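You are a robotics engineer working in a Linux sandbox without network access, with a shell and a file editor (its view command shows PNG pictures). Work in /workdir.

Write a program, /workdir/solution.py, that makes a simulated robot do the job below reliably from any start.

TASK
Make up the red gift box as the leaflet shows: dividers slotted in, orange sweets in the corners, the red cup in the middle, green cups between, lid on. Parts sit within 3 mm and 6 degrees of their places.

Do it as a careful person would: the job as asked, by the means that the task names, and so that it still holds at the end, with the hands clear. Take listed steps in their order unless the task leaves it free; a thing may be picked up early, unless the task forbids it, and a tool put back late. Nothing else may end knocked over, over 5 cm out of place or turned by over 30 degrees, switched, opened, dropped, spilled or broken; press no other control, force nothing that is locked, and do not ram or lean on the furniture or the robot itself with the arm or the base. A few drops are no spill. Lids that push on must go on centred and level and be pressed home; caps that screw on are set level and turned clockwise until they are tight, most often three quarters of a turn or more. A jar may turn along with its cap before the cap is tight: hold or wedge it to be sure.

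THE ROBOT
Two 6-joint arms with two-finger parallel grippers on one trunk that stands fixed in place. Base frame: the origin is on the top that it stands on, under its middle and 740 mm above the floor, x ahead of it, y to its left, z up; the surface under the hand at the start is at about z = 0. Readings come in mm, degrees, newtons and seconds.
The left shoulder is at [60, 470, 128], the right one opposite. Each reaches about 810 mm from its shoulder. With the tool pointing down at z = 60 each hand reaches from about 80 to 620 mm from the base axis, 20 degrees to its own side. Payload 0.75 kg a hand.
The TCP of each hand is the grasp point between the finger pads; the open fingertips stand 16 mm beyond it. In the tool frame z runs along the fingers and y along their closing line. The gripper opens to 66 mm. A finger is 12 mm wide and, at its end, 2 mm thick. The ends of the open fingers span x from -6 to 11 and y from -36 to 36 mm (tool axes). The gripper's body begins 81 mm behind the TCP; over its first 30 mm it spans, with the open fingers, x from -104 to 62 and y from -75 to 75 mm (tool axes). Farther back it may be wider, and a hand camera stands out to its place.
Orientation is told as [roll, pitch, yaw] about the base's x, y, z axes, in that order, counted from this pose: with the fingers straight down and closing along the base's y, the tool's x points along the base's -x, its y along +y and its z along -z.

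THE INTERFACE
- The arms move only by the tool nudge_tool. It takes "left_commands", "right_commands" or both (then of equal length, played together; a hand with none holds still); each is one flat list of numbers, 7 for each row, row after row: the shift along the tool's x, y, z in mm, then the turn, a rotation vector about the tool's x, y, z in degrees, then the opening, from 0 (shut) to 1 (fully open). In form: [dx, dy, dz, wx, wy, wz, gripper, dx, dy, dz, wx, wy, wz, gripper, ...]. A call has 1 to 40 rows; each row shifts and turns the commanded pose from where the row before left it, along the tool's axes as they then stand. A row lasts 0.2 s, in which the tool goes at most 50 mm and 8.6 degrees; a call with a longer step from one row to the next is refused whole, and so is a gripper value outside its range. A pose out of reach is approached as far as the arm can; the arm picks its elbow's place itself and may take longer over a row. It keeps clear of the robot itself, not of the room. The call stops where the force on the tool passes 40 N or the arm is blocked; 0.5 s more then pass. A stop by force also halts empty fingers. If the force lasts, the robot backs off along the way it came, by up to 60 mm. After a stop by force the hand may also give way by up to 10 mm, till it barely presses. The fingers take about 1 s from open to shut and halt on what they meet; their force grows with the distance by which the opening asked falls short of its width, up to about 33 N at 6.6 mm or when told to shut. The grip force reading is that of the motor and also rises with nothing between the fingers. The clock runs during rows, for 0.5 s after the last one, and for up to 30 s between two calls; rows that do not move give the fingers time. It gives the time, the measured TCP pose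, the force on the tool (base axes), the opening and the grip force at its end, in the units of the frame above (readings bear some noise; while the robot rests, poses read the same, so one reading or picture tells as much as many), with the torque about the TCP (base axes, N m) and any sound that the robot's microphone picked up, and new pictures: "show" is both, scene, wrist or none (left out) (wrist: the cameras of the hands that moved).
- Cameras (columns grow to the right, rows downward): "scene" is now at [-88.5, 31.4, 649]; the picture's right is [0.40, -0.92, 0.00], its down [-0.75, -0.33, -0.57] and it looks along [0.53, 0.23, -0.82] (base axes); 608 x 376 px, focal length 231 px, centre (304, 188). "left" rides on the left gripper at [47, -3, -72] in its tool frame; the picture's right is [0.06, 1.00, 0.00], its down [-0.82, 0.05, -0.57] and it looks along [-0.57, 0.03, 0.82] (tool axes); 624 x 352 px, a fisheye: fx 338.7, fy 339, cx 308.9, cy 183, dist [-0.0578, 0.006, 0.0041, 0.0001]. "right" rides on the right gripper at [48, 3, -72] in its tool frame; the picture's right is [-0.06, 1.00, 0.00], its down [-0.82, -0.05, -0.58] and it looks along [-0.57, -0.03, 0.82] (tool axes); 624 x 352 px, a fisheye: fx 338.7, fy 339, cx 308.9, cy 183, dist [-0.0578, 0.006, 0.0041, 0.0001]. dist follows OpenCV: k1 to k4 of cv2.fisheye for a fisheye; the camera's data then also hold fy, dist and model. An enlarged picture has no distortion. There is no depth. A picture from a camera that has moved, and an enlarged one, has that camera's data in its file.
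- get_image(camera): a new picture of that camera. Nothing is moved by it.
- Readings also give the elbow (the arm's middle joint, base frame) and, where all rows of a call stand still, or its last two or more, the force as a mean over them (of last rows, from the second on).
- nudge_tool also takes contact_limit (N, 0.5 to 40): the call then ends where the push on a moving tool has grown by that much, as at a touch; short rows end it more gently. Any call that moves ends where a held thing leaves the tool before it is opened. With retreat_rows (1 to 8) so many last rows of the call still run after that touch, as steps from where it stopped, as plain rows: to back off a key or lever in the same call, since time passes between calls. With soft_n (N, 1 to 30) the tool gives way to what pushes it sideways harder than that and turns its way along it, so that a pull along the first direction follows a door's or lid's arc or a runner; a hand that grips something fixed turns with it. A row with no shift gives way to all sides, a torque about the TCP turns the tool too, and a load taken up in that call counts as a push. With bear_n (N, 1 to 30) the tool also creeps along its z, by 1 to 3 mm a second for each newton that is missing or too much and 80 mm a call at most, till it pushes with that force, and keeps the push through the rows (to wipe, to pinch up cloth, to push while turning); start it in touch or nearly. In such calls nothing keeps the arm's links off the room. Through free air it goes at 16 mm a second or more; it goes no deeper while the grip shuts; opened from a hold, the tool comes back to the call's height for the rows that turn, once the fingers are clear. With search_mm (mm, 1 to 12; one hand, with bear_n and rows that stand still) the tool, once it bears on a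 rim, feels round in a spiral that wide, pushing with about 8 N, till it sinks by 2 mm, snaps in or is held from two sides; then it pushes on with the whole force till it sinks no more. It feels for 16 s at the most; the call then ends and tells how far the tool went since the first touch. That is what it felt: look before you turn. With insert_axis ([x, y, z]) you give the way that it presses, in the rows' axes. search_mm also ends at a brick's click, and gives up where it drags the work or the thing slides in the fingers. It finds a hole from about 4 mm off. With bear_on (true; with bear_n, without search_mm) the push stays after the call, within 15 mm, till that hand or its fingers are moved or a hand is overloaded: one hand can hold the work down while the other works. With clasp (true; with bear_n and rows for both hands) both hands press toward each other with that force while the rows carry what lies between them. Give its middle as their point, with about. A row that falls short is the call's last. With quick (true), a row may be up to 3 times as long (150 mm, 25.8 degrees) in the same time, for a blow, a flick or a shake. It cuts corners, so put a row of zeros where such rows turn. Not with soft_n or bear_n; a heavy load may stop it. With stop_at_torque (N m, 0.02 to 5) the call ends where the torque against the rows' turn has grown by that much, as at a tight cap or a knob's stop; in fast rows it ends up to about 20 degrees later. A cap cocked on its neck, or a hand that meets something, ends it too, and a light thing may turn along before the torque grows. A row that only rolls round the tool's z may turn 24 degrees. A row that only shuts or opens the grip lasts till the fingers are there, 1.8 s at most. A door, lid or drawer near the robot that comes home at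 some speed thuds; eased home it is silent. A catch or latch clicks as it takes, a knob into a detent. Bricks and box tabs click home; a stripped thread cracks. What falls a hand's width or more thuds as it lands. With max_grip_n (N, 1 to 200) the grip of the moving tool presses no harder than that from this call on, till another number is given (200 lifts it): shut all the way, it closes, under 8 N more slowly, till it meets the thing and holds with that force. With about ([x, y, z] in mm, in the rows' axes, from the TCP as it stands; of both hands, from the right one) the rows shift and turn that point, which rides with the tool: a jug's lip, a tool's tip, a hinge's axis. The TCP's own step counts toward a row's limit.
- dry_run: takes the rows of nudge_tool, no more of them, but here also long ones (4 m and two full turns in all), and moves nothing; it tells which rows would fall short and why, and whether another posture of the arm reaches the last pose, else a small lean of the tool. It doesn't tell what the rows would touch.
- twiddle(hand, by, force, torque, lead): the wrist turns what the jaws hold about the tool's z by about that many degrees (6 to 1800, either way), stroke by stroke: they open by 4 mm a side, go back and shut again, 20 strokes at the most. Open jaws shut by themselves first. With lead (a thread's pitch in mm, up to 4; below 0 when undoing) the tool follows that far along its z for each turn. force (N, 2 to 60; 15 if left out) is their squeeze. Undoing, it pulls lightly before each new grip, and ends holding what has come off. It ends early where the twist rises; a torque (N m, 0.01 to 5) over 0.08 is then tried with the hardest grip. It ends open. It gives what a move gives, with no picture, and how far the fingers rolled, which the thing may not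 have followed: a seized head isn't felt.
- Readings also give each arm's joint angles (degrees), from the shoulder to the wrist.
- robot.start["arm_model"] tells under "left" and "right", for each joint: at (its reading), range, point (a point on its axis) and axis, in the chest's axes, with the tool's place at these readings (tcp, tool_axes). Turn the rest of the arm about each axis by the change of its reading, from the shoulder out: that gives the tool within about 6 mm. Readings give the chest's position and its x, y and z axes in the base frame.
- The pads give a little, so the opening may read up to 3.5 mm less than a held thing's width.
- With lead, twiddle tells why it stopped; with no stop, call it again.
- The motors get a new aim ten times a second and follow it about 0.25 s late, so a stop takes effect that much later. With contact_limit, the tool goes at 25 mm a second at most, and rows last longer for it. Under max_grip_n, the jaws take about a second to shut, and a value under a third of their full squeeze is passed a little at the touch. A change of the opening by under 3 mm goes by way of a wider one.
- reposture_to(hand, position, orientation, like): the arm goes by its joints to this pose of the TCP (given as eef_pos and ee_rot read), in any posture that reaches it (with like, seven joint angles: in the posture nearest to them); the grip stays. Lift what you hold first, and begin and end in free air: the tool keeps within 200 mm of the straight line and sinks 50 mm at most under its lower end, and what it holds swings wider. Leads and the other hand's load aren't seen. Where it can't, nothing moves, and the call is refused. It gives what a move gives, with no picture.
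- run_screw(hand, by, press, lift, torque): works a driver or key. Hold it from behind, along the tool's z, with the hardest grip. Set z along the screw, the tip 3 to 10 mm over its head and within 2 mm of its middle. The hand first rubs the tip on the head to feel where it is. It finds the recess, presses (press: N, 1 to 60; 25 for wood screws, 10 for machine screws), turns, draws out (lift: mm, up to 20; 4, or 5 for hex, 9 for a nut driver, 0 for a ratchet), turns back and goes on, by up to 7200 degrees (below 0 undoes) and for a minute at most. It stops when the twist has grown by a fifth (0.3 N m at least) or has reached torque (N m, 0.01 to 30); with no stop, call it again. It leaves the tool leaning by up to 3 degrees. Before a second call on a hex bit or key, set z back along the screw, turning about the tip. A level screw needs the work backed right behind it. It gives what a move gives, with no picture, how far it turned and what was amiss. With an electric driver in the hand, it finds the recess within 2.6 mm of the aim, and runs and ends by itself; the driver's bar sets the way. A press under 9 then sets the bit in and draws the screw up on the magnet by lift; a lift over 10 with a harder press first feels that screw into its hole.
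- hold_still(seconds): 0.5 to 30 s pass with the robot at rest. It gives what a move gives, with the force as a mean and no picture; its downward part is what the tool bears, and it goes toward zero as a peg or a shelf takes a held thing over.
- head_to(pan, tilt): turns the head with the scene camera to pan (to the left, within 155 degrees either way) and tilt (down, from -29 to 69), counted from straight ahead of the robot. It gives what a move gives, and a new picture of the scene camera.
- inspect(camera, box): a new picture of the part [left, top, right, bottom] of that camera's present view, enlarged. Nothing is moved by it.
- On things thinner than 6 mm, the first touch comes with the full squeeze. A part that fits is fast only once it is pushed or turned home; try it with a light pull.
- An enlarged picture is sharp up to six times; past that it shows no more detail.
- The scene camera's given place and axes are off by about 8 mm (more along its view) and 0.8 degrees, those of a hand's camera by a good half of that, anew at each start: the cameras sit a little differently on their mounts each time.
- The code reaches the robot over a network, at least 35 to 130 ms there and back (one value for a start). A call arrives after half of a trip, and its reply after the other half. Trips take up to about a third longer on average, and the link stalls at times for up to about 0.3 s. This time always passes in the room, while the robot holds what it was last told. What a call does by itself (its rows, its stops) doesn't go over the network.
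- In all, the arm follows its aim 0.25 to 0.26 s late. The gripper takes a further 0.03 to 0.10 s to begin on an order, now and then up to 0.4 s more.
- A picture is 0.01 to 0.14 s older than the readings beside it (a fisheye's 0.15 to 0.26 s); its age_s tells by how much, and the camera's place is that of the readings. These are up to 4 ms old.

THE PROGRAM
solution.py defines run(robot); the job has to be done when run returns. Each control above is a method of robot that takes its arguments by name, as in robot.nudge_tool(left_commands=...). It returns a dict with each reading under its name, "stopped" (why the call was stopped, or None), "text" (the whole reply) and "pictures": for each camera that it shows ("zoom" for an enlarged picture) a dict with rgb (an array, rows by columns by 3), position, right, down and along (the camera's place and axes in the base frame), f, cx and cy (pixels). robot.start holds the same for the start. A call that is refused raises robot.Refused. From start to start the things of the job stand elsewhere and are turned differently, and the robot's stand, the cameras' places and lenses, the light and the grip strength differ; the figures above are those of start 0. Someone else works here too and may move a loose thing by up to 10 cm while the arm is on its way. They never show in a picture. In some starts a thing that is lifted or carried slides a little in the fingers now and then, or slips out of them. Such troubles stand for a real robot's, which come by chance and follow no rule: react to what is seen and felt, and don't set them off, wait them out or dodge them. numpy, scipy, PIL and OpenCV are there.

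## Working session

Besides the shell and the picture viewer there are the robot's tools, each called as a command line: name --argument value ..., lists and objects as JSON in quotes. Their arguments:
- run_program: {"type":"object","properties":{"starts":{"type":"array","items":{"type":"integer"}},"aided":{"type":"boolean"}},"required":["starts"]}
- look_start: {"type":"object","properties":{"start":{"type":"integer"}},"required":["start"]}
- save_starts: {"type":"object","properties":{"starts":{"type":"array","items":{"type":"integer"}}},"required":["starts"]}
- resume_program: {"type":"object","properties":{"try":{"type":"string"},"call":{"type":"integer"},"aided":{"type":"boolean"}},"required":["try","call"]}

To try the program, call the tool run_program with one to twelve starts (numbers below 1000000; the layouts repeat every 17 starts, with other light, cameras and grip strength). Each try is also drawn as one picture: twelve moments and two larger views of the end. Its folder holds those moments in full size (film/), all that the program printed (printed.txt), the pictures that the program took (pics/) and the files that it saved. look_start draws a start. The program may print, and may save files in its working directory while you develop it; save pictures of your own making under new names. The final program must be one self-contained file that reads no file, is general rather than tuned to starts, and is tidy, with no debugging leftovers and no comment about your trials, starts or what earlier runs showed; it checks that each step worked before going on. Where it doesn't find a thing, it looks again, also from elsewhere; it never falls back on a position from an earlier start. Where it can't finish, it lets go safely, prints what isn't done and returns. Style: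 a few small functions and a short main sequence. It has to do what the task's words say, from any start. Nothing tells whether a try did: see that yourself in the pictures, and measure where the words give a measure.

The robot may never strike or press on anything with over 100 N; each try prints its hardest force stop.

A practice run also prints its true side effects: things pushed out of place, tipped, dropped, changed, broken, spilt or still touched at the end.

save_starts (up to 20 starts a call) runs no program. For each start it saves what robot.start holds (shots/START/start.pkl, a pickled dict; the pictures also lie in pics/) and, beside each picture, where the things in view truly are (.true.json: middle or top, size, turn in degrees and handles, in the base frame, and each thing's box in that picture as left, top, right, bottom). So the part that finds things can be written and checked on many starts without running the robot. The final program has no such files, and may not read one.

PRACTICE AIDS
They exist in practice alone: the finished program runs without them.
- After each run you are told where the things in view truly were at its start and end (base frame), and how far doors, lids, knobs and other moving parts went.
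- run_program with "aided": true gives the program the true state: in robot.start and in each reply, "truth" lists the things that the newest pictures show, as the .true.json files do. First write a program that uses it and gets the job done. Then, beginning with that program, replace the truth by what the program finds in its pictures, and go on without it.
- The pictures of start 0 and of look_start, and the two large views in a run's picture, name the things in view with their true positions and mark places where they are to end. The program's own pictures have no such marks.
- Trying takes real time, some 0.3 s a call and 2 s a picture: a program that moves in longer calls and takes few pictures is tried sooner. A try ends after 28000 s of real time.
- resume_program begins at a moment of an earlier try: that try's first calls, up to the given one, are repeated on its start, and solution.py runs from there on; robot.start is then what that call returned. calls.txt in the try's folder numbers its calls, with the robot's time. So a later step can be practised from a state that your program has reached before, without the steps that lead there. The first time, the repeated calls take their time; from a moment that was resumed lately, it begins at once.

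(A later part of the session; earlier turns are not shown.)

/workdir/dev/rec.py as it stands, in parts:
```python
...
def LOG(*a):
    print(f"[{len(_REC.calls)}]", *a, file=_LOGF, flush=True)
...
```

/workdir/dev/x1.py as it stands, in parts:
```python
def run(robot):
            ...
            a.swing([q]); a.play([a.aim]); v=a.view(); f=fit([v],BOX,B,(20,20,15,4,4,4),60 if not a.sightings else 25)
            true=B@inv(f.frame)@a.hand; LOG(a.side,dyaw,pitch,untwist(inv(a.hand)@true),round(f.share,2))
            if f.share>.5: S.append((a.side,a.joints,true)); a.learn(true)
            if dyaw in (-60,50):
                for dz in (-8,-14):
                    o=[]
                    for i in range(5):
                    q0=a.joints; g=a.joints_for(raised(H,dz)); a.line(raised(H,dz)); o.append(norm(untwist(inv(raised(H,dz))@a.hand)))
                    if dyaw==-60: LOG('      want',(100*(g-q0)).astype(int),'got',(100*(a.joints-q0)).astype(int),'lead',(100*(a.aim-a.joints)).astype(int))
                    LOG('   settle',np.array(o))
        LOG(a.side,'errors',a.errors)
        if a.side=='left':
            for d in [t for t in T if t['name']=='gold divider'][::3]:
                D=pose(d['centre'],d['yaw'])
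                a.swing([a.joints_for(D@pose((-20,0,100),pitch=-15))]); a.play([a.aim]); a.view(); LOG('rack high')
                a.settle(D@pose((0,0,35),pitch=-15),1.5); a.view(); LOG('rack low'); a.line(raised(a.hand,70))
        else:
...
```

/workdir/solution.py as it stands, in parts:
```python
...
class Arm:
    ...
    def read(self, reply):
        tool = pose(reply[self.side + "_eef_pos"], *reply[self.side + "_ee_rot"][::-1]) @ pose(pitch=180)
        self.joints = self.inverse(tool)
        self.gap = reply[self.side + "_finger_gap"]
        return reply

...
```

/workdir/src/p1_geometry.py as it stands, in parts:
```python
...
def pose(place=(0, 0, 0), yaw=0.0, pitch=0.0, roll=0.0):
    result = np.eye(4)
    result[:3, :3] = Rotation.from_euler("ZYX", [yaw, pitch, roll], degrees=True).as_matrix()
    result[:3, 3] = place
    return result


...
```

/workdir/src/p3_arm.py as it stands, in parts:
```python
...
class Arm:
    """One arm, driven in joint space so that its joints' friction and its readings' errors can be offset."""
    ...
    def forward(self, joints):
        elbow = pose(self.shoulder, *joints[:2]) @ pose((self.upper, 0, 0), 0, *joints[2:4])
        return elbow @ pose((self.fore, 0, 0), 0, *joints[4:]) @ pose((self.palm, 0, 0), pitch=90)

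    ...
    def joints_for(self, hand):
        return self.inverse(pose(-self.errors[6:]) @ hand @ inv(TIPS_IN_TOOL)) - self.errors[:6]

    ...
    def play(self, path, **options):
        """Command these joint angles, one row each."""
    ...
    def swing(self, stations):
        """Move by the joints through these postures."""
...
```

run_program --starts '[24]' --aided true

```text
start 24: the program crashed; ended at 0 s after 0 calls; force stops 0; side effects: none; picture: runs/009_start24/film.png
truly, at the start (base frame, mm): red gift box middle [290.0, 61.0, 26.0], turned -89.0 degrees; gold divider middle [133.0, 285.0, 22.0], turned -95.0 degrees; gold divider middle [169.0, 282.0, 22.0], turned -95.0 degrees; gold divider middle [204.0, 279.0, 22.0], turned -95.0 degrees; gold divider middle [240.0, 276.0, 22.0], turned -95.0 degrees; orange laddu middle [126.0, 18.0, 19.0], turned -27.0 degrees; orange laddu middle [51.0, -166.0, 19.0], turned 99.0 degrees; orange laddu middle [147.0, -50.0, 19.0], turned 98.0 degrees; orange laddu middle [437.0, -6.0, 19.0], turned -81.0 degrees; cup of fried rings middle [238.0, -194.0, 20.0], turned 40.0 degrees; cup of fried rings middle [359.0, -114.0, 20.0], turned -82.0 degrees; cup of fried rings middle [460.0, -321.0, 16.0], turned -83.0 degrees; cup of fried rings middle [153.0, -144.0, 16.0], turned 139.0 degrees; cup of fried coils middle [386.0, -260.0, 20.0], turned 106.0 degrees; window lid middle [471.0, 287.0, 17.0], turned -91.0 degrees; square steel tray middle [313.0, -187.0, 6.0], turned -90.0 degrees
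truly, at the end (base frame, mm): red gift box middle [290.0, 61.0, 26.0], turned -89.0 degrees; gold divider middle [133.0, 285.0, 22.0], turned -95.0 degrees; gold divider middle [169.0, 282.0, 22.0], turned -95.0 degrees; gold divider middle [204.0, 279.0, 22.0], turned -95.0 degrees; gold divider middle [240.0, 276.0, 22.0], turned -95.0 degrees; orange laddu middle [126.0, 18.0, 19.0], turned -27.0 degrees; orange laddu middle [51.0, -166.0, 19.0], turned 99.0 degrees; orange laddu middle [147.0, -50.0, 19.0], turned 98.0 degrees; orange laddu middle [437.0, -6.0, 19.0], turned -81.0 degrees; cup of fried rings middle [238.0, -194.0, 20.0], turned 40.0 degrees; cup of fried rings middle [359.0, -114.0, 20.0], turned -82.0 degrees; cup of fried rings middle [460.0, -321.0, 16.0], turned -83.0 degrees; cup of fried rings middle [153.0, -144.0, 16.0], turned 139.0 degrees; cup of fried coils middle [386.0, -260.0, 20.0], turned 106.0 degrees; window lid middle [471.0, 287.0, 17.0], turned -91.0 degrees; square steel tray middle [313.0, -187.0, 6.0], turned -90.0 degrees
Traceback (most recent call last):
  File "solution.py", line 457
    q0=a.joints; g=a.joints_for(raised(H,dz)); a.line(raised(H,dz)); o.append(norm(untwist(inv(raised(H,dz))@a.hand)))
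    ^^
IndentationError: expected an indented block after 'for' statement on line 456
```

```bash
cd /workdir; cat runs/009_start24/log.txt
```

```text
cat: runs/009_start24/log.txt: No such file or directory
```

```bash
cd /workdir; python3 - <<'E'
s=open('dev/x1.py').read()
s=s.replace("                    q0=a.joints","                        q0=a.joints").replace("                    if dyaw==-60","                        if dyaw==-60")
open('dev/x1.py','w').write(s)
E
cat > build.sh <<'E'
#!/bin/bash
# usage: build.sh [extra files...]  (dev build: sources + extras); no extras = final build
cd /workdir; cat src/p*.py "$@" > solution.py && python3 - <<'P'
import ast, builtins, symtable
src=open('solution.py').read(); g={}; exec(compile(src,'solution.py','exec'),g)
def walk(t):
    for s in t.get_symbols():
        if s.is_global() and s.is_referenced() and s.get_name() not in g and not hasattr(builtins,s.get_name()): print('UNDEFINED',s.get_name(),'in',t.get_name())
    for c in t.get_children(): walk(c)
walk(symtable.symtable(src,'s','exec')); print('built',src.count('\n'),'lines')
P
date
E
chmod +x build.sh; ./build.sh dev/x1.py dev/rec.py
```

```text
built 510 lines
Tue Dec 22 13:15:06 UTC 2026
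```

run_program --starts '[24]' --aided true

```text
start 24: the program ran to its end; ended at 161 s after 142 calls; force stops 0; side effects: none; picture: runs/010_start24/film.png
truly, at the start (base frame, mm): red gift box middle [290.0, 61.0, 26.0], turned -89.0 degrees; gold divider middle [133.0, 285.0, 22.0], turned -95.0 degrees; gold divider middle [169.0, 282.0, 22.0], turned -95.0 degrees; gold divider middle [204.0, 279.0, 22.0], turned -95.0 degrees; gold divider middle [240.0, 276.0, 22.0], turned -95.0 degrees; orange laddu middle [126.0, 18.0, 19.0], turned -27.0 degrees; orange laddu middle [51.0, -166.0, 19.0], turned 99.0 degrees; orange laddu middle [147.0, -50.0, 19.0], turned 98.0 degrees; orange laddu middle [437.0, -6.0, 19.0], turned -81.0 degrees; cup of fried rings middle [238.0, -194.0, 20.0], turned 40.0 degrees; cup of fried rings middle [359.0, -114.0, 20.0], turned -82.0 degrees; cup of fried rings middle [460.0, -321.0, 16.0], turned -83.0 degrees; cup of fried rings middle [153.0, -144.0, 16.0], turned 139.0 degrees; cup of fried coils middle [386.0, -260.0, 20.0], turned 106.0 degrees; window lid middle [471.0, 287.0, 17.0], turned -91.0 degrees; square steel tray middle [313.0, -187.0, 6.0], turned -90.0 degrees
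truly, at the end (base frame, mm): red gift box middle [290.0, 61.0, 26.0], turned -89.0 degrees; gold divider middle [133.0, 285.0, 22.0], turned -95.0 degrees; gold divider middle [169.0, 282.0, 22.0], turned -95.0 degrees; gold divider middle [204.0, 279.0, 22.0], turned -95.0 degrees; gold divider middle [240.0, 276.0, 22.0], turned -95.0 degrees; orange laddu middle [126.0, 18.0, 19.0], turned -27.0 degrees; orange laddu middle [51.0, -166.0, 19.0], turned 99.0 degrees; orange laddu middle [147.0, -50.0, 19.0], turned 98.0 degrees; orange laddu middle [437.0, -6.0, 19.0], turned -81.0 degrees; cup of fried rings middle [238.0, -194.0, 20.0], turned 40.0 degrees; cup of fried rings middle [359.0, -114.0, 20.0], turned -82.0 degrees; cup of fried rings middle [460.0, -321.0, 16.0], turned -83.0 degrees; cup of fried rings middle [153.0, -144.0, 16.0], turned 139.0 degrees; cup of fried coils middle [386.0, -260.0, 20.0], turned 106.0 degrees; window lid middle [471.0, 287.0, 17.0], turned -91.0 degrees; brass barrel middle [335.0, -415.0, 57.0], turned -90.0 degrees
```

```bash
cd /workdir; cat runs/010_start24/log.txt
```

```text
[1] True [-48.6  -2.4  90.  104.3 110.7  35. ]
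[2] True [-45.2   4.4  93.  110.5 103.1  32.9]
[10] scene [-0.   8.   5.   0.3 -0.3  0.9] 0.9313186813186813
[13] left 0 0 [ 8.9  0.2 -2.2  4.4 -1.5 -6. ] 0.95
[16] left 0 -40 [ 0.4 -1.9 -0.7 -0.1 -0.4 -0.5] 0.9
[19] left -55 0 [-2.6  0.4 -0.1 -0.8  0.6  0.4] 0.95
[22] left -100 10 [-0.1  0.6  0.2 -0.3  0.4  0. ] 0.98
[25] left -140 18 [ 0.9  0.3 -0.1 -0.2  0.2  0.1] 1.0
[28] left -60 18 [-0.1  0.9 -0.5 -0.6 -0.7 -0.3] 0.99
[29]       want [ -44   49  108   34 -135 -124] got [ -41   59   83   50 -119 -138] lead [-14  39  43  -6 -25  -6]
[30]       want [ -2 -10  25 -15 -16  13] got [  1  -3  45  -2 -37  13] lead [-17 -76  22 -31  -5  12]
[31]       want [ -3  -6 -20 -12  20   0] got [-23  -1 -67   2  64 -10] lead [  2 -81 -10 -47 -24  23]
[32]       want [ 20  -4  47 -15 -43  11] got [  8   0  -3 -22 -16  -1] lead [ 23 -86  68 -40 -51  37]
[33]       want [ 11  -5  50   7 -27  13] got [ 11   0  58   8 -53   2] lead [ 23 -91  61   7 -25  48]
[33]    settle [1.  1.6 2.5 2.6 1.2]
[34]       want [  0  12  76  -3 -72 -13] got [  0  18  73  24 -60 -33] lead [ 22  44  64 -21 -38   7]
[35]       want [  0  -5   2 -28 -12  19] got [ 11   6  18  -4 -18   6] lead [  9 -82  48 -44 -31  24]
[36]       want [-12 -12 -15 -23   6  12] got [  3   0 -33 -35  15  36] lead [-27 -94 -39 -32   9   1]
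[37]       want [-15 -12  18  12  -9 -23] got [-26  -7   0  41   4 -32] lead [-16 -99  37 -20 -22  -3]
[38]       want [ 10  -5  19 -29 -13   8] got [  8  -3  44 -19 -32   0] lead [  13 -101   11  -30   -2   19]
[38]    settle [1.2 2.5 1.  1.  1.3]
[41] left 50 0 [-1.4 -0.3 -0.5 -0.9 -1.1 -0.1] 0.92
[46]    settle [1.5 1.7 2.4 1.6 0.9]
[51]    settle [1.1 2.7 1.  0.8 0.8]
[54] left 100 10 [-0.3 -0.6  0.  -0.2 -0.6  0.1] 1.0
[57] left 140 18 [-0.2 -0.2  0.6 -0.3 -0.2 -0.1] 1.0
[60] left 30 -20 [-1.8  2.6 -0.9 -0.4  0.7  0.1] 0.79
[63] left 0 -15 [ 0.6 -2.2  0.  -0.   0.1  0.1] 0.88
[63] left errors [-1.5  0.3  0.1  4.5 -2.2  3.3 -5.1 -4.5 -0.4]
[66] rack high
[71] rack low
[75] rack high
[79] rack low
[84] right 0 0 [-3.  -1.2 -0.3  1.   0.5  7. ] 0.87
[87] right 0 -40 [ 0.1  0.7 -0.6 -0.3  0.  -0. ] 0.78
[90] right -55 0 [0.4 0.2 0.1 0.2 0.2 0.4] 0.94
[93] right -140 18 [-0.4  0.9  0.3 -0.1 -0.3 -0. ] 1.0
[96] right 50 0 [-0.8  0.8 -0.   0.3 -0.2  0.4] 0.97
[101]    settle [3.8 5.  1.  2.2 0.6]
[106]    settle [0.2 1.1 2.4 5.4 3.2]
[109] right 140 18 [-0.  -0.  -0.3  0.1  0.1 -0.2] 0.98
[112] right 30 -20 [-0.   0.5  0.9 -0.1 -0.3  0. ] 0.8
[115] right 0 -15 [ 0.5  2.  -1.  -0.2 -0.1 -0.1] 0.78
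[115] right errors [-0.4 -0.1  0.3  0.9  0.3 -7.1 -0.5  0.2 -0.2]
[118] orange laddu high
[120] orange laddu low
[124] cup of fried rings high
[130] cup of fried rings low
[134] cup of fried coils high
[140] cup of fried coils low
[142] real 126 cpu 6
```

```bash
cd /workdir; cat > dev/x2.py <<'E'
def run(robot):
    a=Arm(robot,'left')
    def post(q):
        t=a.forward(q); e=Rotation.from_matrix((t@pose(pitch=180))[:3,:3]).as_euler('xyz',degrees=True)
        r=a.read(robot.reposture_to(hand='left',position=t[:3,3].tolist(),orientation=e.tolist())); a.aim=q; return r
    H=pose((300,120,110),-90,-15); a.swing([a.joints_for(H)]); a.play([a.aim]*5)
    LOG(robot.dry_run(left_commands=[1.,0,0,0,0,0,1])['text'])
    for mode in ('nudge','post'):
        for j,st in ((5,.1),(0,.04),(4,.08),(2,.06),(1,.06)):
            q0=a.joints; o=[]
            for i in range(22):
                q=a.aim+np.eye(6)[j]*st
                if mode=='post': r=post(q)
                else: a.play([q])
                o.append(a.joints-q0)
            o=np.round(100*np.array(o)).astype(int)
            LOG(mode,j,st,*o[:,j],'others',abs(np.diff(o,axis=0)).max(0))
    LOG(r['time_s'],post(a.aim)['time_s'])
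E
./build.sh dev/x2.py dev/rec.py
```

```text
built 485 lines
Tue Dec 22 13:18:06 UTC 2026
```

run_program --starts '[9]'

```text
start 9: the program ran to its end; ended at 173 s after 224 calls; force stops 0; side effects: none; picture: runs/011_start9/film.png
truly, at the start (base frame, mm): 
truly, at the end (base frame, mm):
```

```bash
cd /workdir; cat runs/011_start9/log.txt
```

```text
[3] NOTE dry_run None ['every row is in reach']
[3] every row is in reach
[25] nudge 5 0.1 -11 -12 -10 43 42 44 43 41 85 86 86 86 112 122 122 131 131 199 198 199 200 193 others [ 6  6 18 61 19 68]
[47] nudge 0 0.04 4 2 2 2 2 2 2 4 4 14 12 13 13 25 25 25 39 39 39 53 55 56 others [14  9 10  5  4 24]
[69] nudge 4 0.08 0 -2 -4 -2 -2 9 9 9 16 73 76 74 73 73 73 135 126 126 124 124 122 122 others [ 6  5 10 14 62 11]
[91] nudge 2 0.06 -6 -7 -6 4 3 18 20 23 25 28 20 22 25 17 53 56 60 76 74 70 71 98 others [ 4  7 36 16 32 11]
[113] nudge 1 0.06 -1 -5 -2 -1 -3 -2 10 18 21 21 28 44 44 51 51 52 51 61 78 78 78 79 others [ 6 17 15 15 15 23]
[135] post 5 0.1 -5 -2 6 7 -3 25 36 37 28 29 42 42 54 101 109 165 172 191 200 200 190 192 others [ 3  5 10 12 46 56]
[157] post 0 0.04 0 0 -6 -3 -2 0 6 22 26 26 30 45 48 51 51 54 55 61 62 62 63 64 others [16  6  9 11  9 29]
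[179] post 4 0.08 1 1 1 0 0 -2 -9 46 45 45 53 49 43 51 49 85 85 85 94 100 100 99 others [22  6  8 18 55 23]
[201] post 2 0.06 -4 -4 -1 1 5 3 7 40 40 41 47 51 63 60 78 83 78 81 85 88 86 82 others [ 8  4 33 10  9 14]
[223] post 1 0.06 0 -1 1 -1 -1 0 13 17 16 17 24 20 20 21 36 51 47 49 51 92 95 95 others [ 5 41 29 16 32 40]
[224] 172.3 173.1
[224] real 88 cpu 0
```

```bash
cd /workdir && cat build.sh && cat src/p1_geometry.py && cat src/p2_vision.py
```

```text
#!/bin/bash
# usage: build.sh [extra files...]  (dev build: sources + extras); no extras = final build
cd /workdir; cat src/p*.py "$@" > solution.py && python3 - <<'P'
import ast, builtins, symtable
src=open('solution.py').read(); g={}; exec(compile(src,'solution.py','exec'),g)
def walk(t):
    for s in t.get_symbols():
        if s.is_global() and s.is_referenced() and s.get_name() not in g and not hasattr(builtins,s.get_name()): print('UNDEFINED',s.get_name(),'in',t.get_name())
    for c in t.get_children(): walk(c)
walk(symtable.symtable(src,'s','exec')); print('built',src.count('\n'),'lines')
P
date
"""Make up the festival gift box in the leaflet's order: dividers, red cup, green cups, orange sweets, lid.

Things are located by fitting their outlines to the edges in the pictures. The box's rim is the common
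reference that ties the scene camera and both hands together. Lengths are in mm and angles in degrees;
a pose is a 4 x 4 matrix.
"""
from collections import namedtuple

import cv2
import numpy as np
from numpy.linalg import inv, norm
from scipy.optimize import least_squares
from scipy.spatial.transform import Rotation

BOX_HALF, LINING_HALF, RIM_Z, FLOOR_Z = 96.0, 87.15, 52.0, 4.0
GROOVE, GROOVE_MOUTH, CELL_PITCH = 29.5, 3.9, 59.0
DIVIDER_HALF = np.array([90.0, 1.5, 14.0])
RACK_Z = 22.0
LID_TOP_Z, WINDOW_HALF = 10.0, 70.0
CUP_RADIUS, CUP_RIM_Z = 20.5, 28.0
BALL_RADIUS, BALL_Z = 18.7, 19.5
FULL_GAP = 66.0


class Trouble(Exception):
    """A step did not work out."""


# ---------------------------------------------------------------- geometry

def pose(place=(0, 0, 0), yaw=0.0, pitch=0.0, roll=0.0):
    result = np.eye(4)
    result[:3, :3] = Rotation.from_euler("ZYX", [yaw, pitch, roll], degrees=True).as_matrix()
    result[:3, 3] = place
    return result


def twist(six):
    """The pose made of a shift and a rotation vector."""
    result = np.eye(4)
    result[:3, :3] = cv2.Rodrigues(np.radians(six[3:]))[0]
    result[:3, 3] = six[:3]
    return result


def untwist(frame):
    return np.r_[frame[:3, 3], Rotation.from_matrix(frame[:3, :3]).as_rotvec(degrees=True)]


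def carry(frame, points):
    return np.asarray(points, float) @ frame[:3, :3].T + frame[:3, 3]


def raised(frame, height):
    return pose((0, 0, height)) @ frame


def yaw_of(frame):
    return np.degrees(np.arctan2(frame[1, 0], frame[0, 0]))


def wrap(angle, period=360.0):
    return (angle + period / 2) % period - period / 2


def unit(vectors):
    return vectors / (norm(vectors, axis=-1, keepdims=True) + 1e-9)


def ramp(values, zero, one):
    return np.clip((values - zero) / (one - zero), 0, 1)


def grid(*axes):
    return np.stack(np.meshgrid(*axes, indexing="ij"), -1).astype(float)


# ---------------------------------------------------------------- pictures

def sample(image, pixels):
    pixels = pixels.astype(np.float32)
    return cv2.remap(image, pixels[..., 0], pixels[..., 1], cv2.INTER_LINEAR, borderMode=cv2.BORDER_REPLICATE)


class View:
    """A picture with its lens, its camera's pose and, for a hand camera, the fingers in front of it."""

    def __init__(self, picture, frame=None, fingers=None):
        self.rgb = picture["rgb"].astype(np.float32)
        self.focal = np.array([picture["f"], picture.get("fy", picture["f"])])
        self.centre = np.array([picture["cx"], picture["cy"]]) - 0.5
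        self.size = np.array(self.rgb.shape[1::-1])
        self.fisheye = [*picture["dist"][::-1], 1] if picture.get("model") == "fisheye" else None
        self.fingers = fingers
        self.frame = frame
        if frame is None:
            self.frame = pose(picture["position"])
            axes = np.column_stack([picture[name] for name in ("right", "down", "along")])
            self.frame[:3, :3] = Rotation.from_matrix(axes).as_matrix()
        hue, self.sat, self.val = cv2.split(
            cv2.cvtColor(cv2.GaussianBlur(self.rgb / 255, (0, 0), 0.7), cv2.COLOR_RGB2HSV))
        self.hue = wrap(hue - 90) + 90

    def pixels(self, points):
        local = (np.asarray(points, float) - self.frame[:3, 3]) @ self.frame[:3, :3]
        if self.fisheye is None:
            return local[..., :2] / np.maximum(local[..., 2:], 1) * self.focal + self.centre
        angle = np.arctan2(norm(local[..., :2], axis=-1, keepdims=True), local[..., 2:])
        return unit(local[..., :2]) * angle * np.polyval(self.fisheye, angle ** 2) * self.focal + self.centre

    def shows(self, points):
        """Which points lie inside the picture and not behind the camera's own fingers."""
        pixels = self.pixels(points)
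        seen = ((pixels > 4) & (pixels < self.size - 5)).all(-1)
        if self.fingers is not None:
            hand, gap = self.fingers
            eye = self.frame[:3, 3]
            sight = eye + unit(points - eye)[..., None, :] * np.arange(30, 120, 3.0)[:, None]
            x, y, z = np.moveaxis(carry(inv(hand), sight), -1, 0)
            beside = abs(y) - gap / 2
            seen &= ~((z > -1) & (abs(x) < 6 + 0.38 * z) & (beside > 0.1 * z - 1) & (beside < 4 + 0.5 * z)).any(-1)
        return seen


def red_top(view):
    return ramp(abs(view.hue + 8), 28, 16) * ramp(view.sat, 0.08, 0.18) * view.val * 2


def gold(view):
    return ramp(view.hue + 30 * view.sat, 51, 58) * ramp(view.hue, 30, 35) * ramp(view.hue, 80, 68)


def gold_top(view):
    return gold(view) * view.val * 2


def black(view):
    return ramp(view.val, 0.5, 0.2) * ramp(view.sat * view.val, 0.2, 0.1)


def orange(view):
    return ramp(abs(view.hue - 23), 13, 9) * ramp(view.sat, 0.6, 0.7) * ramp(view.val, 0.2, 0.3)


def green(view):
    return ramp(abs(view.hue - 115), 55, 45) * ramp(view.sat, 0.15, 0.3) * ramp(view.val, 0.65, 0.5)


def deep_red(view):
    return ramp(abs(view.hue), 16, 10) * ramp(view.sat, 0.4, 0.65)


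# ---------------------------------------------------------------- outlines
# An outline is an array of samples in a thing's own frame: a point, the edge's direction and the way out.

def edge(start, end, outward, step=4.0):
    start, along = np.array(start, float), np.subtract(end, start)
    count = max(1, int(norm(along) / step))
    points = start + along * ((np.arange(count) + 0.5) / count)[:, None]
    return np.stack(np.broadcast_arrays(points, unit(along), np.array(outward, float)), 1)


def four_sides(edges):
    return np.vstack([np.vstack(edges) @ pose(yaw=turn)[:3, :3].T for turn in (0, 90, 180, 270)])


def circle(middle, radius, axis=(0, 0, 1.0), count=60):
    first = unit(np.cross(axis, (1, 0.3, 0)))
    angles = np.linspace(0, 2 * np.pi, count, endpoint=False)[:, None]
    spokes = np.cos(angles) * first + np.sin(angles) * np.cross(axis, first)
    return np.stack([middle + radius * spokes, np.cross(axis, spokes), spokes], 1)


def box_outline(eye):
    edges = [edge((BOX_HALF, -92, RIM_Z), (BOX_HALF, 92, RIM_Z), (1, 0, 0))]
    edges += [edge((LINING_HALF, a, RIM_Z), (LINING_HALF, b, RIM_Z), (-1, 0, 0))
              for a, b in ((-83, -36), (-23, 23), (36, 83))]
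    edges += [edge((88, groove + side * GROOVE_MOUTH, RIM_Z), (91, groove + side * GROOVE_MOUTH, RIM_Z),
                   (0, -side, 0), 1.0) for groove in (-GROOVE, GROOVE) for side in (-1, 1)]
    return four_sides(edges)


def lid_outline(eye):
    return four_sides([edge((BOX_HALF, -92, LID_TOP_Z), (BOX_HALF, 92, LID_TOP_Z), (1, 0, 0)),
                       edge((WINDOW_HALF, -66, LID_TOP_Z), (WINDOW_HALF, 66, LID_TOP_Z), (-1, 0, 0))])


def cup_outline(eye):
    """The part of the rim that stands against the background and not against the cup's own wall."""
    rim = circle((0, 0, CUP_RIM_Z), CUP_RADIUS)
    return rim[(unit(eye - rim[:, 0]) * (rim[:, 2] - (0, 0, 0.13))).sum(1) < 0.02]


def ball_outline(eye):
    sight = eye - (0, 0, BALL_Z)
    share = (BALL_RADIUS / norm(sight)) ** 2
    return circle((0, 0, BALL_Z) + share * sight, BALL_RADIUS * np.sqrt(1 - share), unit(sight))


def finger_outline(eye):
    finger = np.vstack([edge((4, 33.15, 0), (-4, 33.15, 0), (0, -1, 0), 1.3),
                        edge((6.3, 33.52, 3.6), (14.9, 35.92, 27), (0, -1, 0), 1.8),
                        edge((-5.7, 36.77, 3.6), (-10.5, 46.32, 27), (-1, 1, 0), 1.8)])
    return np.vstack([finger, finger * (1, -1, 1)])


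Shape = namedtuple("Shape", "name tone outline")
BOX = Shape("box", red_top, box_outline)
LID = Shape("lid", red_top, lid_outline)
RED_CUP = Shape("red cup", deep_red, cup_outline)
GREEN_CUP = Shape("green cup", green, cup_outline)
LADDU = Shape("orange sweet", orange, ball_outline)
FINGERS = Shape("fingers", black, finger_outline)


# ---------------------------------------------------------------- fitting outlines to pictures

def drawn(view, frame, outline):
    """The outline's pixels and their outward normals."""
    pixels, ahead, outside = (view.pixels(carry(frame, outline[:, 0] + 0.5 * step))
                              for step in (0, outline[:, 1], outline[:, 2]))
    normals = unit(ahead - pixels)[:, ::-1] * (-1, 1)
    return pixels, normals * np.sign((normals * (outside - pixels)).sum(1))[:, None]


def slid(tone, pixels, normals, reach):
    """The drawn outline, shifted, turned and scaled in the picture to where the tone steps most across it."""
    stride = 3.0 if reach > 30 else 1.5
    soft = cv2.GaussianBlur(tone, (0, 0), 0.6 * stride)
    steps = np.arange(-reach, reach + 1, stride)
    shifts = grid(steps, steps).reshape(-1, 1, 2)
    middle, best, top = pixels.mean(0), pixels, 0.0
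    for turn, scale in grid(np.arange(-2, 3), np.arange(-1, 2)).reshape(-1, 2) * min(reach, 50) / 50:
        moved = (pixels - middle) @ pose(yaw=2.5 * turn)[:2, :2] * (1 + 0.06 * scale) + middle + shifts
        contrast = sample(soft, moved - stride * normals) - sample(soft, moved + stride * normals)
        scores = contrast.clip(-0.5, 0.5).mean(1) * (1 - 0.1 * ((moved - pixels) ** 2).sum(2).mean(1) / reach ** 2)
        if scores.max() > top:
            best, top = moved[scores.argmax()], scores.max()
    return best


def edges_near(view, tone, pixels, normals, reach):
    """Where the tone falls off along each normal, to a fraction of a pixel, and whether it clearly does."""
    offsets = np.arange(-reach - 4, reach + 4.1, 0.5)
    lines = pixels[:, None] + normals[:, None] * offsets[:, None]
    fall = cv2.filter2D(sample(tone, lines), -1, np.r_[np.ones(4), 0, -np.ones(4)][None] / 4)
    at = (fall * np.exp(-0.5 * (offsets / reach) ** 2))[:, 8:-8].argmax(1) + 8
    rows = np.arange(len(pixels))
    colours = sample(view.rgb, lines)[rows[:, None], at[:, None] + np.arange(-5, 6)]
    colours -= colours[:, -2:].mean(1, keepdims=True)
    inner = colours[:, :2].mean(1, keepdims=True)
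    inside = ((colours * inner).sum(2) / ((inner ** 2).sum(2) + 1)).clip(0, 1)
    distance = offsets[at] + (inside[:, 1:-1].sum(1) - 4.5) / 2
    return pixels + normals * distance[:, None], fall[rows, at] > 0.2


Fit = namedtuple("Fit", "frame share")


def fit(views, shape, guess, spread, reach=0):
    """The pose at which the shape's outline meets the views' edges, and the share of it that does.

    spread tells how far the guess may be off along and about its own axes, reach how many pixels to search.
    """
    tones = [shape.tone(view).astype(np.float32) for view in views]
    spread, change, share = np.array(spread, float), np.zeros(6), 0.0
    for search in (7, 5, 3, 2):
        frame, matches, count = guess @ twist(change * spread), [], 0
        for view, tone in zip(views, tones):
            outline = shape.outline(carry(inv(frame), view.frame[:3, 3]))
            outline = outline[view.shows(carry(frame, outline[:, 0]))]
            if len(outline) > 8:
                pixels, normals = drawn(view, frame, outline)
                if reach and search == 7:
                    pixels = slid(tone, pixels, normals, reach)
                found, clear = edges_near(view, tone, pixels, normals, search)
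                matches.append((view, outline[clear, 0], found[clear], normals[clear]))
                count += len(outline)
        if not matches:
            return Fit(guess, 0.0)

        def misses(trial):
            moved = guess @ twist(trial * spread)
            return np.concatenate([((view.pixels(carry(moved, points)) - found) * normals).sum(1)
                                   for view, points, found, normals in matches])

        for width in np.array([reach + 8 if search == 7 else 1, 2, 1, 1, 1]) * search / 3:
            miss = misses(change)
            slopes = np.column_stack([(misses(change + 1e-3 * step) - miss) / 1e-3 for step in np.eye(6)])
            weighted = slopes.T * 0.4 / (1 + (miss / width) ** 2)
            change = change - np.linalg.solve(weighted @ slopes + np.eye(6), weighted @ miss + change)
        share = (abs(misses(change)) < 1.3).sum() / count
    return Fit(guess @ twist(change * spread), share)
```

```bash
cd /workdir && cat src/p3_arm.py && cat dev/rec.py && cat dev/x1.py && cat dev/x2.py && cat dev/tile.py && ls . dev runs
```

```text
# ---------------------------------------------------------------- arms
# A hand's frame lies between the fingertips: z runs back up the fingers, y along their closing line and
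# x away from the camera. With the fingers straight down and no yaw it is parallel to the base frame.

TIPS_IN_TOOL = pose((3, 0, 16), pitch=180)
JOINT_SAG = np.array([0, 0.1, 0.2, 0.05, -0.05, 0])
JOINT_PLAY = np.array([0.12, 0.6, 0.38, 0.14, 0.14, 0.12])


class Arm:
    """One arm, driven in joint space so that its joints' friction and its readings' errors can be offset."""

    def __init__(self, robot, side):
        self.robot, self.side = robot, side
        model = robot.start["arm_model"][side]
        chain = np.array([model["point"][1], model["point"][3], model["point"][5], model["tcp"]])
        self.shoulder = chain[0] + robot.start["chest position"]
        self.upper, self.fore, self.palm = norm(np.diff(chain, axis=0), axis=1)
        self.errors, self.sightings = np.zeros(9), []
        self.opening = FULL_GAP
        self.read(robot.start)
        self.aim = self.joints
        self.mount = inv(self.hand) @ View(robot.start["pictures"][side]).frame

    def forward(self, joints):
        elbow = pose(self.shoulder, *joints[:2]) @ pose((self.upper, 0, 0), 0, *joints[2:4])
        return elbow @ pose((self.fore, 0, 0), 0, *joints[4:]) @ pose((self.palm, 0, 0), pitch=90)

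    def inverse(self, tool):
        wrist = carry(tool, (0, 0, -self.palm)) - self.shoulder
        bend = np.arccos(min(1, (wrist @ wrist - self.upper ** 2 - self.fore ** 2) / (2 * self.upper * self.fore)))
        lift = np.arcsin(unit(wrist)[2]) + np.arctan2(np.sin(bend), self.upper / self.fore + np.cos(bend))
        arm = np.degrees([np.arctan2(wrist[1], wrist[0]), -lift, bend])
        turn = inv(pose(yaw=arm[0], pitch=arm[1] + arm[2])) @ tool @ pose(pitch=-90)
        return np.r_[arm, Rotation.from_matrix(turn[:3, :3]).as_euler("XYX", degrees=True)]

    def hand_at(self, joints, errors):
        return pose(errors[6:]) @ self.forward(joints + errors[:6]) @ TIPS_IN_TOOL

    def joints_for(self, hand):
        return self.inverse(pose(-self.errors[6:]) @ hand @ inv(TIPS_IN_TOOL)) - self.errors[:6]

    @property
    def hand(self):
        return self.hand_at(self.joints, self.errors)

    def read(self, reply):
        tool = pose(reply[self.side + "_eef_pos"], *reply[self.side + "_ee_rot"][::-1]) @ pose(pitch=180)
        self.joints = self.inverse(tool)
        self.gap = reply[self.side + "_finger_gap"]
        return reply

    def play(self, path, **options):
        """Command these joint angles, one row each."""
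        tools = [self.forward(joints) for joints in [self.aim, *path]]
        rows = [[*untwist(inv(a) @ b), self.opening / FULL_GAP] for a, b in zip(tools, tools[1:])]
        for first in range(0, len(rows), 40):
            commands = {self.side + "_commands": np.ravel(rows[first:first + 40]).tolist()}
            reply = self.read(self.robot.nudge_tool(**commands, **options))
            if reply["stopped"]:
                self.aim = self.joints
                raise Trouble(f"the {self.side} arm stopped: {reply['stopped']}")
        self.aim = path[-1]

    def lead(self, travel):
        """How far each joint's command has to run ahead of it to make this travel."""
        present = (self.aim - self.joints).clip(-2, 2)
        usual = JOINT_PLAY * np.sign(travel) - JOINT_SAG
        return np.where((abs(travel) < 0.04) | ((present - usual) * travel > 0), present, usual)

    def line(self, hand, step=15.0):
        """Move the hand along a straight line."""
        start = self.hand
        change = untwist(inv(start) @ hand)
        count = int(max(norm(change[:3]) / step, norm(change[3:]) / 4)) + 1
        path = [self.joints_for(start @ twist(change * (row + 1) / count)) for row in range(count)]
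        self.play(path + self.lead(path[-1] - self.joints))

    def settle(self, hand, within=0.7, tries=5):
        """Move the hand there and correct until the readings agree."""
        for _ in range(tries):
            self.line(hand)
            if norm(untwist(inv(hand) @ self.hand)) < within:
                break

    def swing(self, stations):
        """Move by the joints through these postures."""
        path = [self.aim]
        for joints in stations:
            start = path[-1]
            tools = [self.forward(between) for between in np.linspace(start, joints, 9)]
            steps = np.array([untwist(inv(a) @ b) for a, b in zip(tools, tools[1:])])
            count = int(8 * max(norm(steps[:, :3], axis=1).max() / 35, norm(steps[:, 3:], axis=1).max() / 7.5)) + 1
            path += list(np.linspace(start, joints, count + 1)[1:])
        self.play(path[1:])

    def grip(self, opening, force=200):
        self.opening = opening
        self.play([self.aim] * 2, max_grip_n=force)

    def view(self, point=None, radius=0.0):
        """A picture from the hand's camera, enlarged round a point if one is given."""
        if point is None:
            picture = self.robot.get_image(camera=self.side)["pictures"][self.side]
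        else:
            whole = View(self.robot.start["pictures"][self.side], self.hand @ self.mount)
            middle = whole.pixels(point)
            half = min(radius * whole.focal[0] / norm(point - whole.frame[:3, 3]), whole.size[1] / 2)
            middle = middle.clip(half, whole.size - half)
            box = [int(value) for value in (*(middle - half), *(middle + half))]
            picture = self.robot.inspect(camera=self.side, box=box)["pictures"]["zoom"]
        return View(picture, self.hand @ self.mount, (self.hand, self.gap))

    def find_fingers(self):
        """Work out where the camera sits from how it sees the open fingers."""
        view = self.view()
        view.fingers = None
        found = max((fit([view], FINGERS, self.hand @ pose((0.4 * depth, 0, -depth)), (8, 8, 8, 0.3, 0.3, 0.3), 40)
                     for depth in (-8, 0, 8)), key=lambda result: result.share)
        if found.share > 0.75:
            self.mount = inv(found.frame) @ view.frame
        return found.share > 0.75

    def learn(self, hand):
        """Refit the joints' and the shoulder's errors to all sightings so far, this true hand pose among them."""
        self.sightings.append((self.joints, inv(hand)))
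        weights = np.r_[np.full(len(self.sightings) - 1, len(self.sightings) ** -0.5), 3]

        def misses(errors):
            off = [weight * untwist(seen @ self.hand_at(joints, errors)) / (2, 2, 2, 0.5, 0.5, 0.5)
                   for weight, (joints, seen) in zip(weights, self.sightings)]
            return np.concatenate([*off, errors / (1.5, 1.5, 2, 3, 3, 3, 6, 6, 3)])

        self.errors = least_squares(misses, self.errors).x



# ======================= development recorder (not part of the final program)
import pickle as _pickle, traceback as _tb, time as _time
np.set_printoptions(suppress=True, precision=1, linewidth=200)
_LOGF = None
_REC = None
def LOG(*a):
    print(f"[{len(_REC.calls)}]", *a, file=_LOGF, flush=True)
class _Recorder:
    def __init__(s, robot):
        s._robot, s.start, s.Refused, s.calls = robot, robot.start, robot.Refused, []
    def __getattr__(s, name):
        def call(**kw):
            try:
                r = getattr(s._robot, name)(**kw)
            except s.Refused as e:
                s.calls.append((name, kw, str(e))); LOG('REFUSED', name, str(e)); raise
            s.calls.append((name, kw, _strip(r)))
            extra = [l for l in r.get('text', '').split('\n') if not l.startswith(('left_', 'right_', 'time_s', 'chest', 'head pan', 'taken', 'left joints allow', 'right joints allow')) and 'times; it has' not in l and l.strip()]
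            if extra or r.get('stopped'): LOG('NOTE', name, r.get('stopped'), extra)
            return r
        return call
def _strip(r):
    r = dict(r); r['pictures'] = {c: {k: v for k, v in p.items() if k != 'rgb'} for c, p in (r.get('pictures') or {}).items()}
    return r
_main = run
def run(robot):
    global _LOGF, _REC
    _LOGF = open('log.txt', 'w'); _REC = _Recorder(robot); t0 = _time.time(); c0 = _time.process_time()
    try:
        _main(_REC)
    except Exception:
        LOG(_tb.format_exc()); print('CRASH', _tb.format_exc()[-400:])
    finally:
        LOG('real', round(_time.time() - t0), 'cpu', round(_time.process_time() - c0))
        _pickle.dump((_strip(robot.start), _REC.calls), open('rec.pkl', 'wb'))
def run(robot):
    arms=[Arm(robot,'left'),Arm(robot,'right')]
    for a in arms: LOG(a.find_fingers(), untwist(a.mount))
    def park(a): a.swing([a.joints_for(pose((300,a.shoulder[1]*1.05,230)))])
    for a in arms: park(a)
    r=robot.head_to(pan=0,tilt=62); sc=View(r['pictures']['scene']); T=r['truth']
    def zoom(P):
        u=sc.pixels(P); lo,hi=u.min(0).clip(0,sc.size),u.max(0).clip(0,sc.size)
        return View(robot.inspect(camera='scene',box=[int(x) for x in (*lo,*hi)])['pictures']['zoom'])
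    for xs in ((-70,260),(230,640)):
        for ys in ((-500,20),(-20,500)): zoom(grid(xs,ys,[20]).reshape(-1,3))
    b=[t for t in T if t['name']=='red gift box'][0]; B=pose((*b['centre'][:2],0),b['yaw']+90)
    v=zoom(carry(B,grid((-115,115),(-115,115),[52]).reshape(-1,3))); f=fit([v],BOX,B,(15,15,10,1,1,3),40); LOG('scene',untwist(inv(B)@f.frame),f.share)
    S=[];ST=[]
    for a in arms:
        az=np.degrees(np.arctan2(*(B[:2,3]-a.shoulder[:2])[::-1]))
        for dyaw,pitch,back,z in [(0,0,70,130),(0,-40,150,150),(-55,0,60,130),(-100,10,20,130),(-140,18,-30,130),(-60,18,-20,110),(50,0,60,130),(100,10,20,130),(140,18,-30,130),(30,-20,150,120),(0,-15,200,180)]:
            H=pose(B[:3,3],az+dyaw)@pose((-back,0,z),pitch=pitch); q=a.joints_for(H)
            if q[2]<25 or H[0,3]>390: continue
            a.swing([q]); a.play([a.aim]); v=a.view(); f=fit([v],BOX,B,(20,20,15,4,4,4),60 if not a.sightings else 25)
            true=B@inv(f.frame)@a.hand; LOG(a.side,dyaw,pitch,untwist(inv(a.hand)@true),round(f.share,2))
            if f.share>.5: S.append((a.side,a.joints,true)); a.learn(true)
            if dyaw in (-60,50):
                for dz in (-8,-14):
                    o=[]
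                    for i in range(5):
                        q0=a.joints; g=a.joints_for(raised(H,dz)); a.line(raised(H,dz)); o.append(norm(untwist(inv(raised(H,dz))@a.hand)))
                        if dyaw==-60: LOG('      want',(100*(g-q0)).astype(int),'got',(100*(a.joints-q0)).astype(int),'lead',(100*(a.aim-a.joints)).astype(int))
                    LOG('   settle',np.array(o))
        LOG(a.side,'errors',a.errors)
        if a.side=='left':
            for d in [t for t in T if t['name']=='gold divider'][::3]:
                D=pose(d['centre'],d['yaw'])
                a.swing([a.joints_for(D@pose((-20,0,100),pitch=-15))]); a.play([a.aim]); a.view(); LOG('rack high')
                a.settle(D@pose((0,0,35),pitch=-15),1.5); a.view(); LOG('rack low'); a.line(raised(a.hand,70))
        else:
            for name in ('orange laddu','cup of fried rings','cup of fried coils'):
                c=min((t['centre'] for t in T if t['name']==name),key=lambda c:np.hypot(c[0]-200,c[1]+250))
                H=pose((c[0],c[1],120),0 if c[0]<300 else 120,18)
                a.swing([a.joints_for(H)]); a.play([a.aim]); a.view(); LOG(name,'high')
                a.settle(raised(H,-62),1.5); a.view(); LOG(name,'low'); a.line(H)
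        park(a)
    _pickle.dump(S,open('sight.pkl','wb'))
def run(robot):
    a=Arm(robot,'left')
    def post(q):
        t=a.forward(q); e=Rotation.from_matrix((t@pose(pitch=180))[:3,:3]).as_euler('xyz',degrees=True)
        r=a.read(robot.reposture_to(hand='left',position=t[:3,3].tolist(),orientation=e.tolist())); a.aim=q; return r
    H=pose((300,120,110),-90,-15); a.swing([a.joints_for(H)]); a.play([a.aim]*5)
    LOG(robot.dry_run(left_commands=[1.,0,0,0,0,0,1])['text'])
    for mode in ('nudge','post'):
        for j,st in ((5,.1),(0,.04),(4,.08),(2,.06),(1,.06)):
            q0=a.joints; o=[]
            for i in range(22):
                q=a.aim+np.eye(6)[j]*st
                if mode=='post': r=post(q)
                else: a.play([q])
                o.append(a.joints-q0)
            o=np.round(100*np.array(o)).astype(int)
            LOG(mode,j,st,*o[:,j],'others',abs(np.diff(o,axis=0)).max(0))
    LOG(r['time_s'],post(a.aim)['time_s'])
import sys
from PIL import Image
import numpy as np
def tile(ims,out,cols=2):
    h=max(i.shape[0] for i in ims); w=max(i.shape[1] for i in ims)
    rows=(len(ims)+cols-1)//cols
    o=np.zeros((rows*h,cols*w,3),np.uint8)
    for k,i in enumerate(ims): o[k//cols*h:k//cols*h+i.shape[0],k%cols*w:k%cols*w+i.shape[1]]=i[...,:3]
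    Image.fromarray(o).save(out)
if __name__=='__main__':
    tile([np.array(Image.open(f)) for f in sys.argv[1:]],'/workdir/dev/a.png')
.:
build.sh
dev
pics
runs
shots
solution.py
src
start0

dev:
C5.npy
T5.pkl
a.png
base0.py
kin0.py
m0.png
m1.png
m2.png
mont.py
rec.py
t1.py
t2.py
t3.py
t4.py
t5.py
tile.py
vis0.py
x1.py
x2.py

runs:
002_start1
003_start11
004_start11
005_start11
006_start1
006_start7
007_start18
007_start21
007_start24
007_start33
007_start39
008_start21
009_start24
010_start24
011_start9
```

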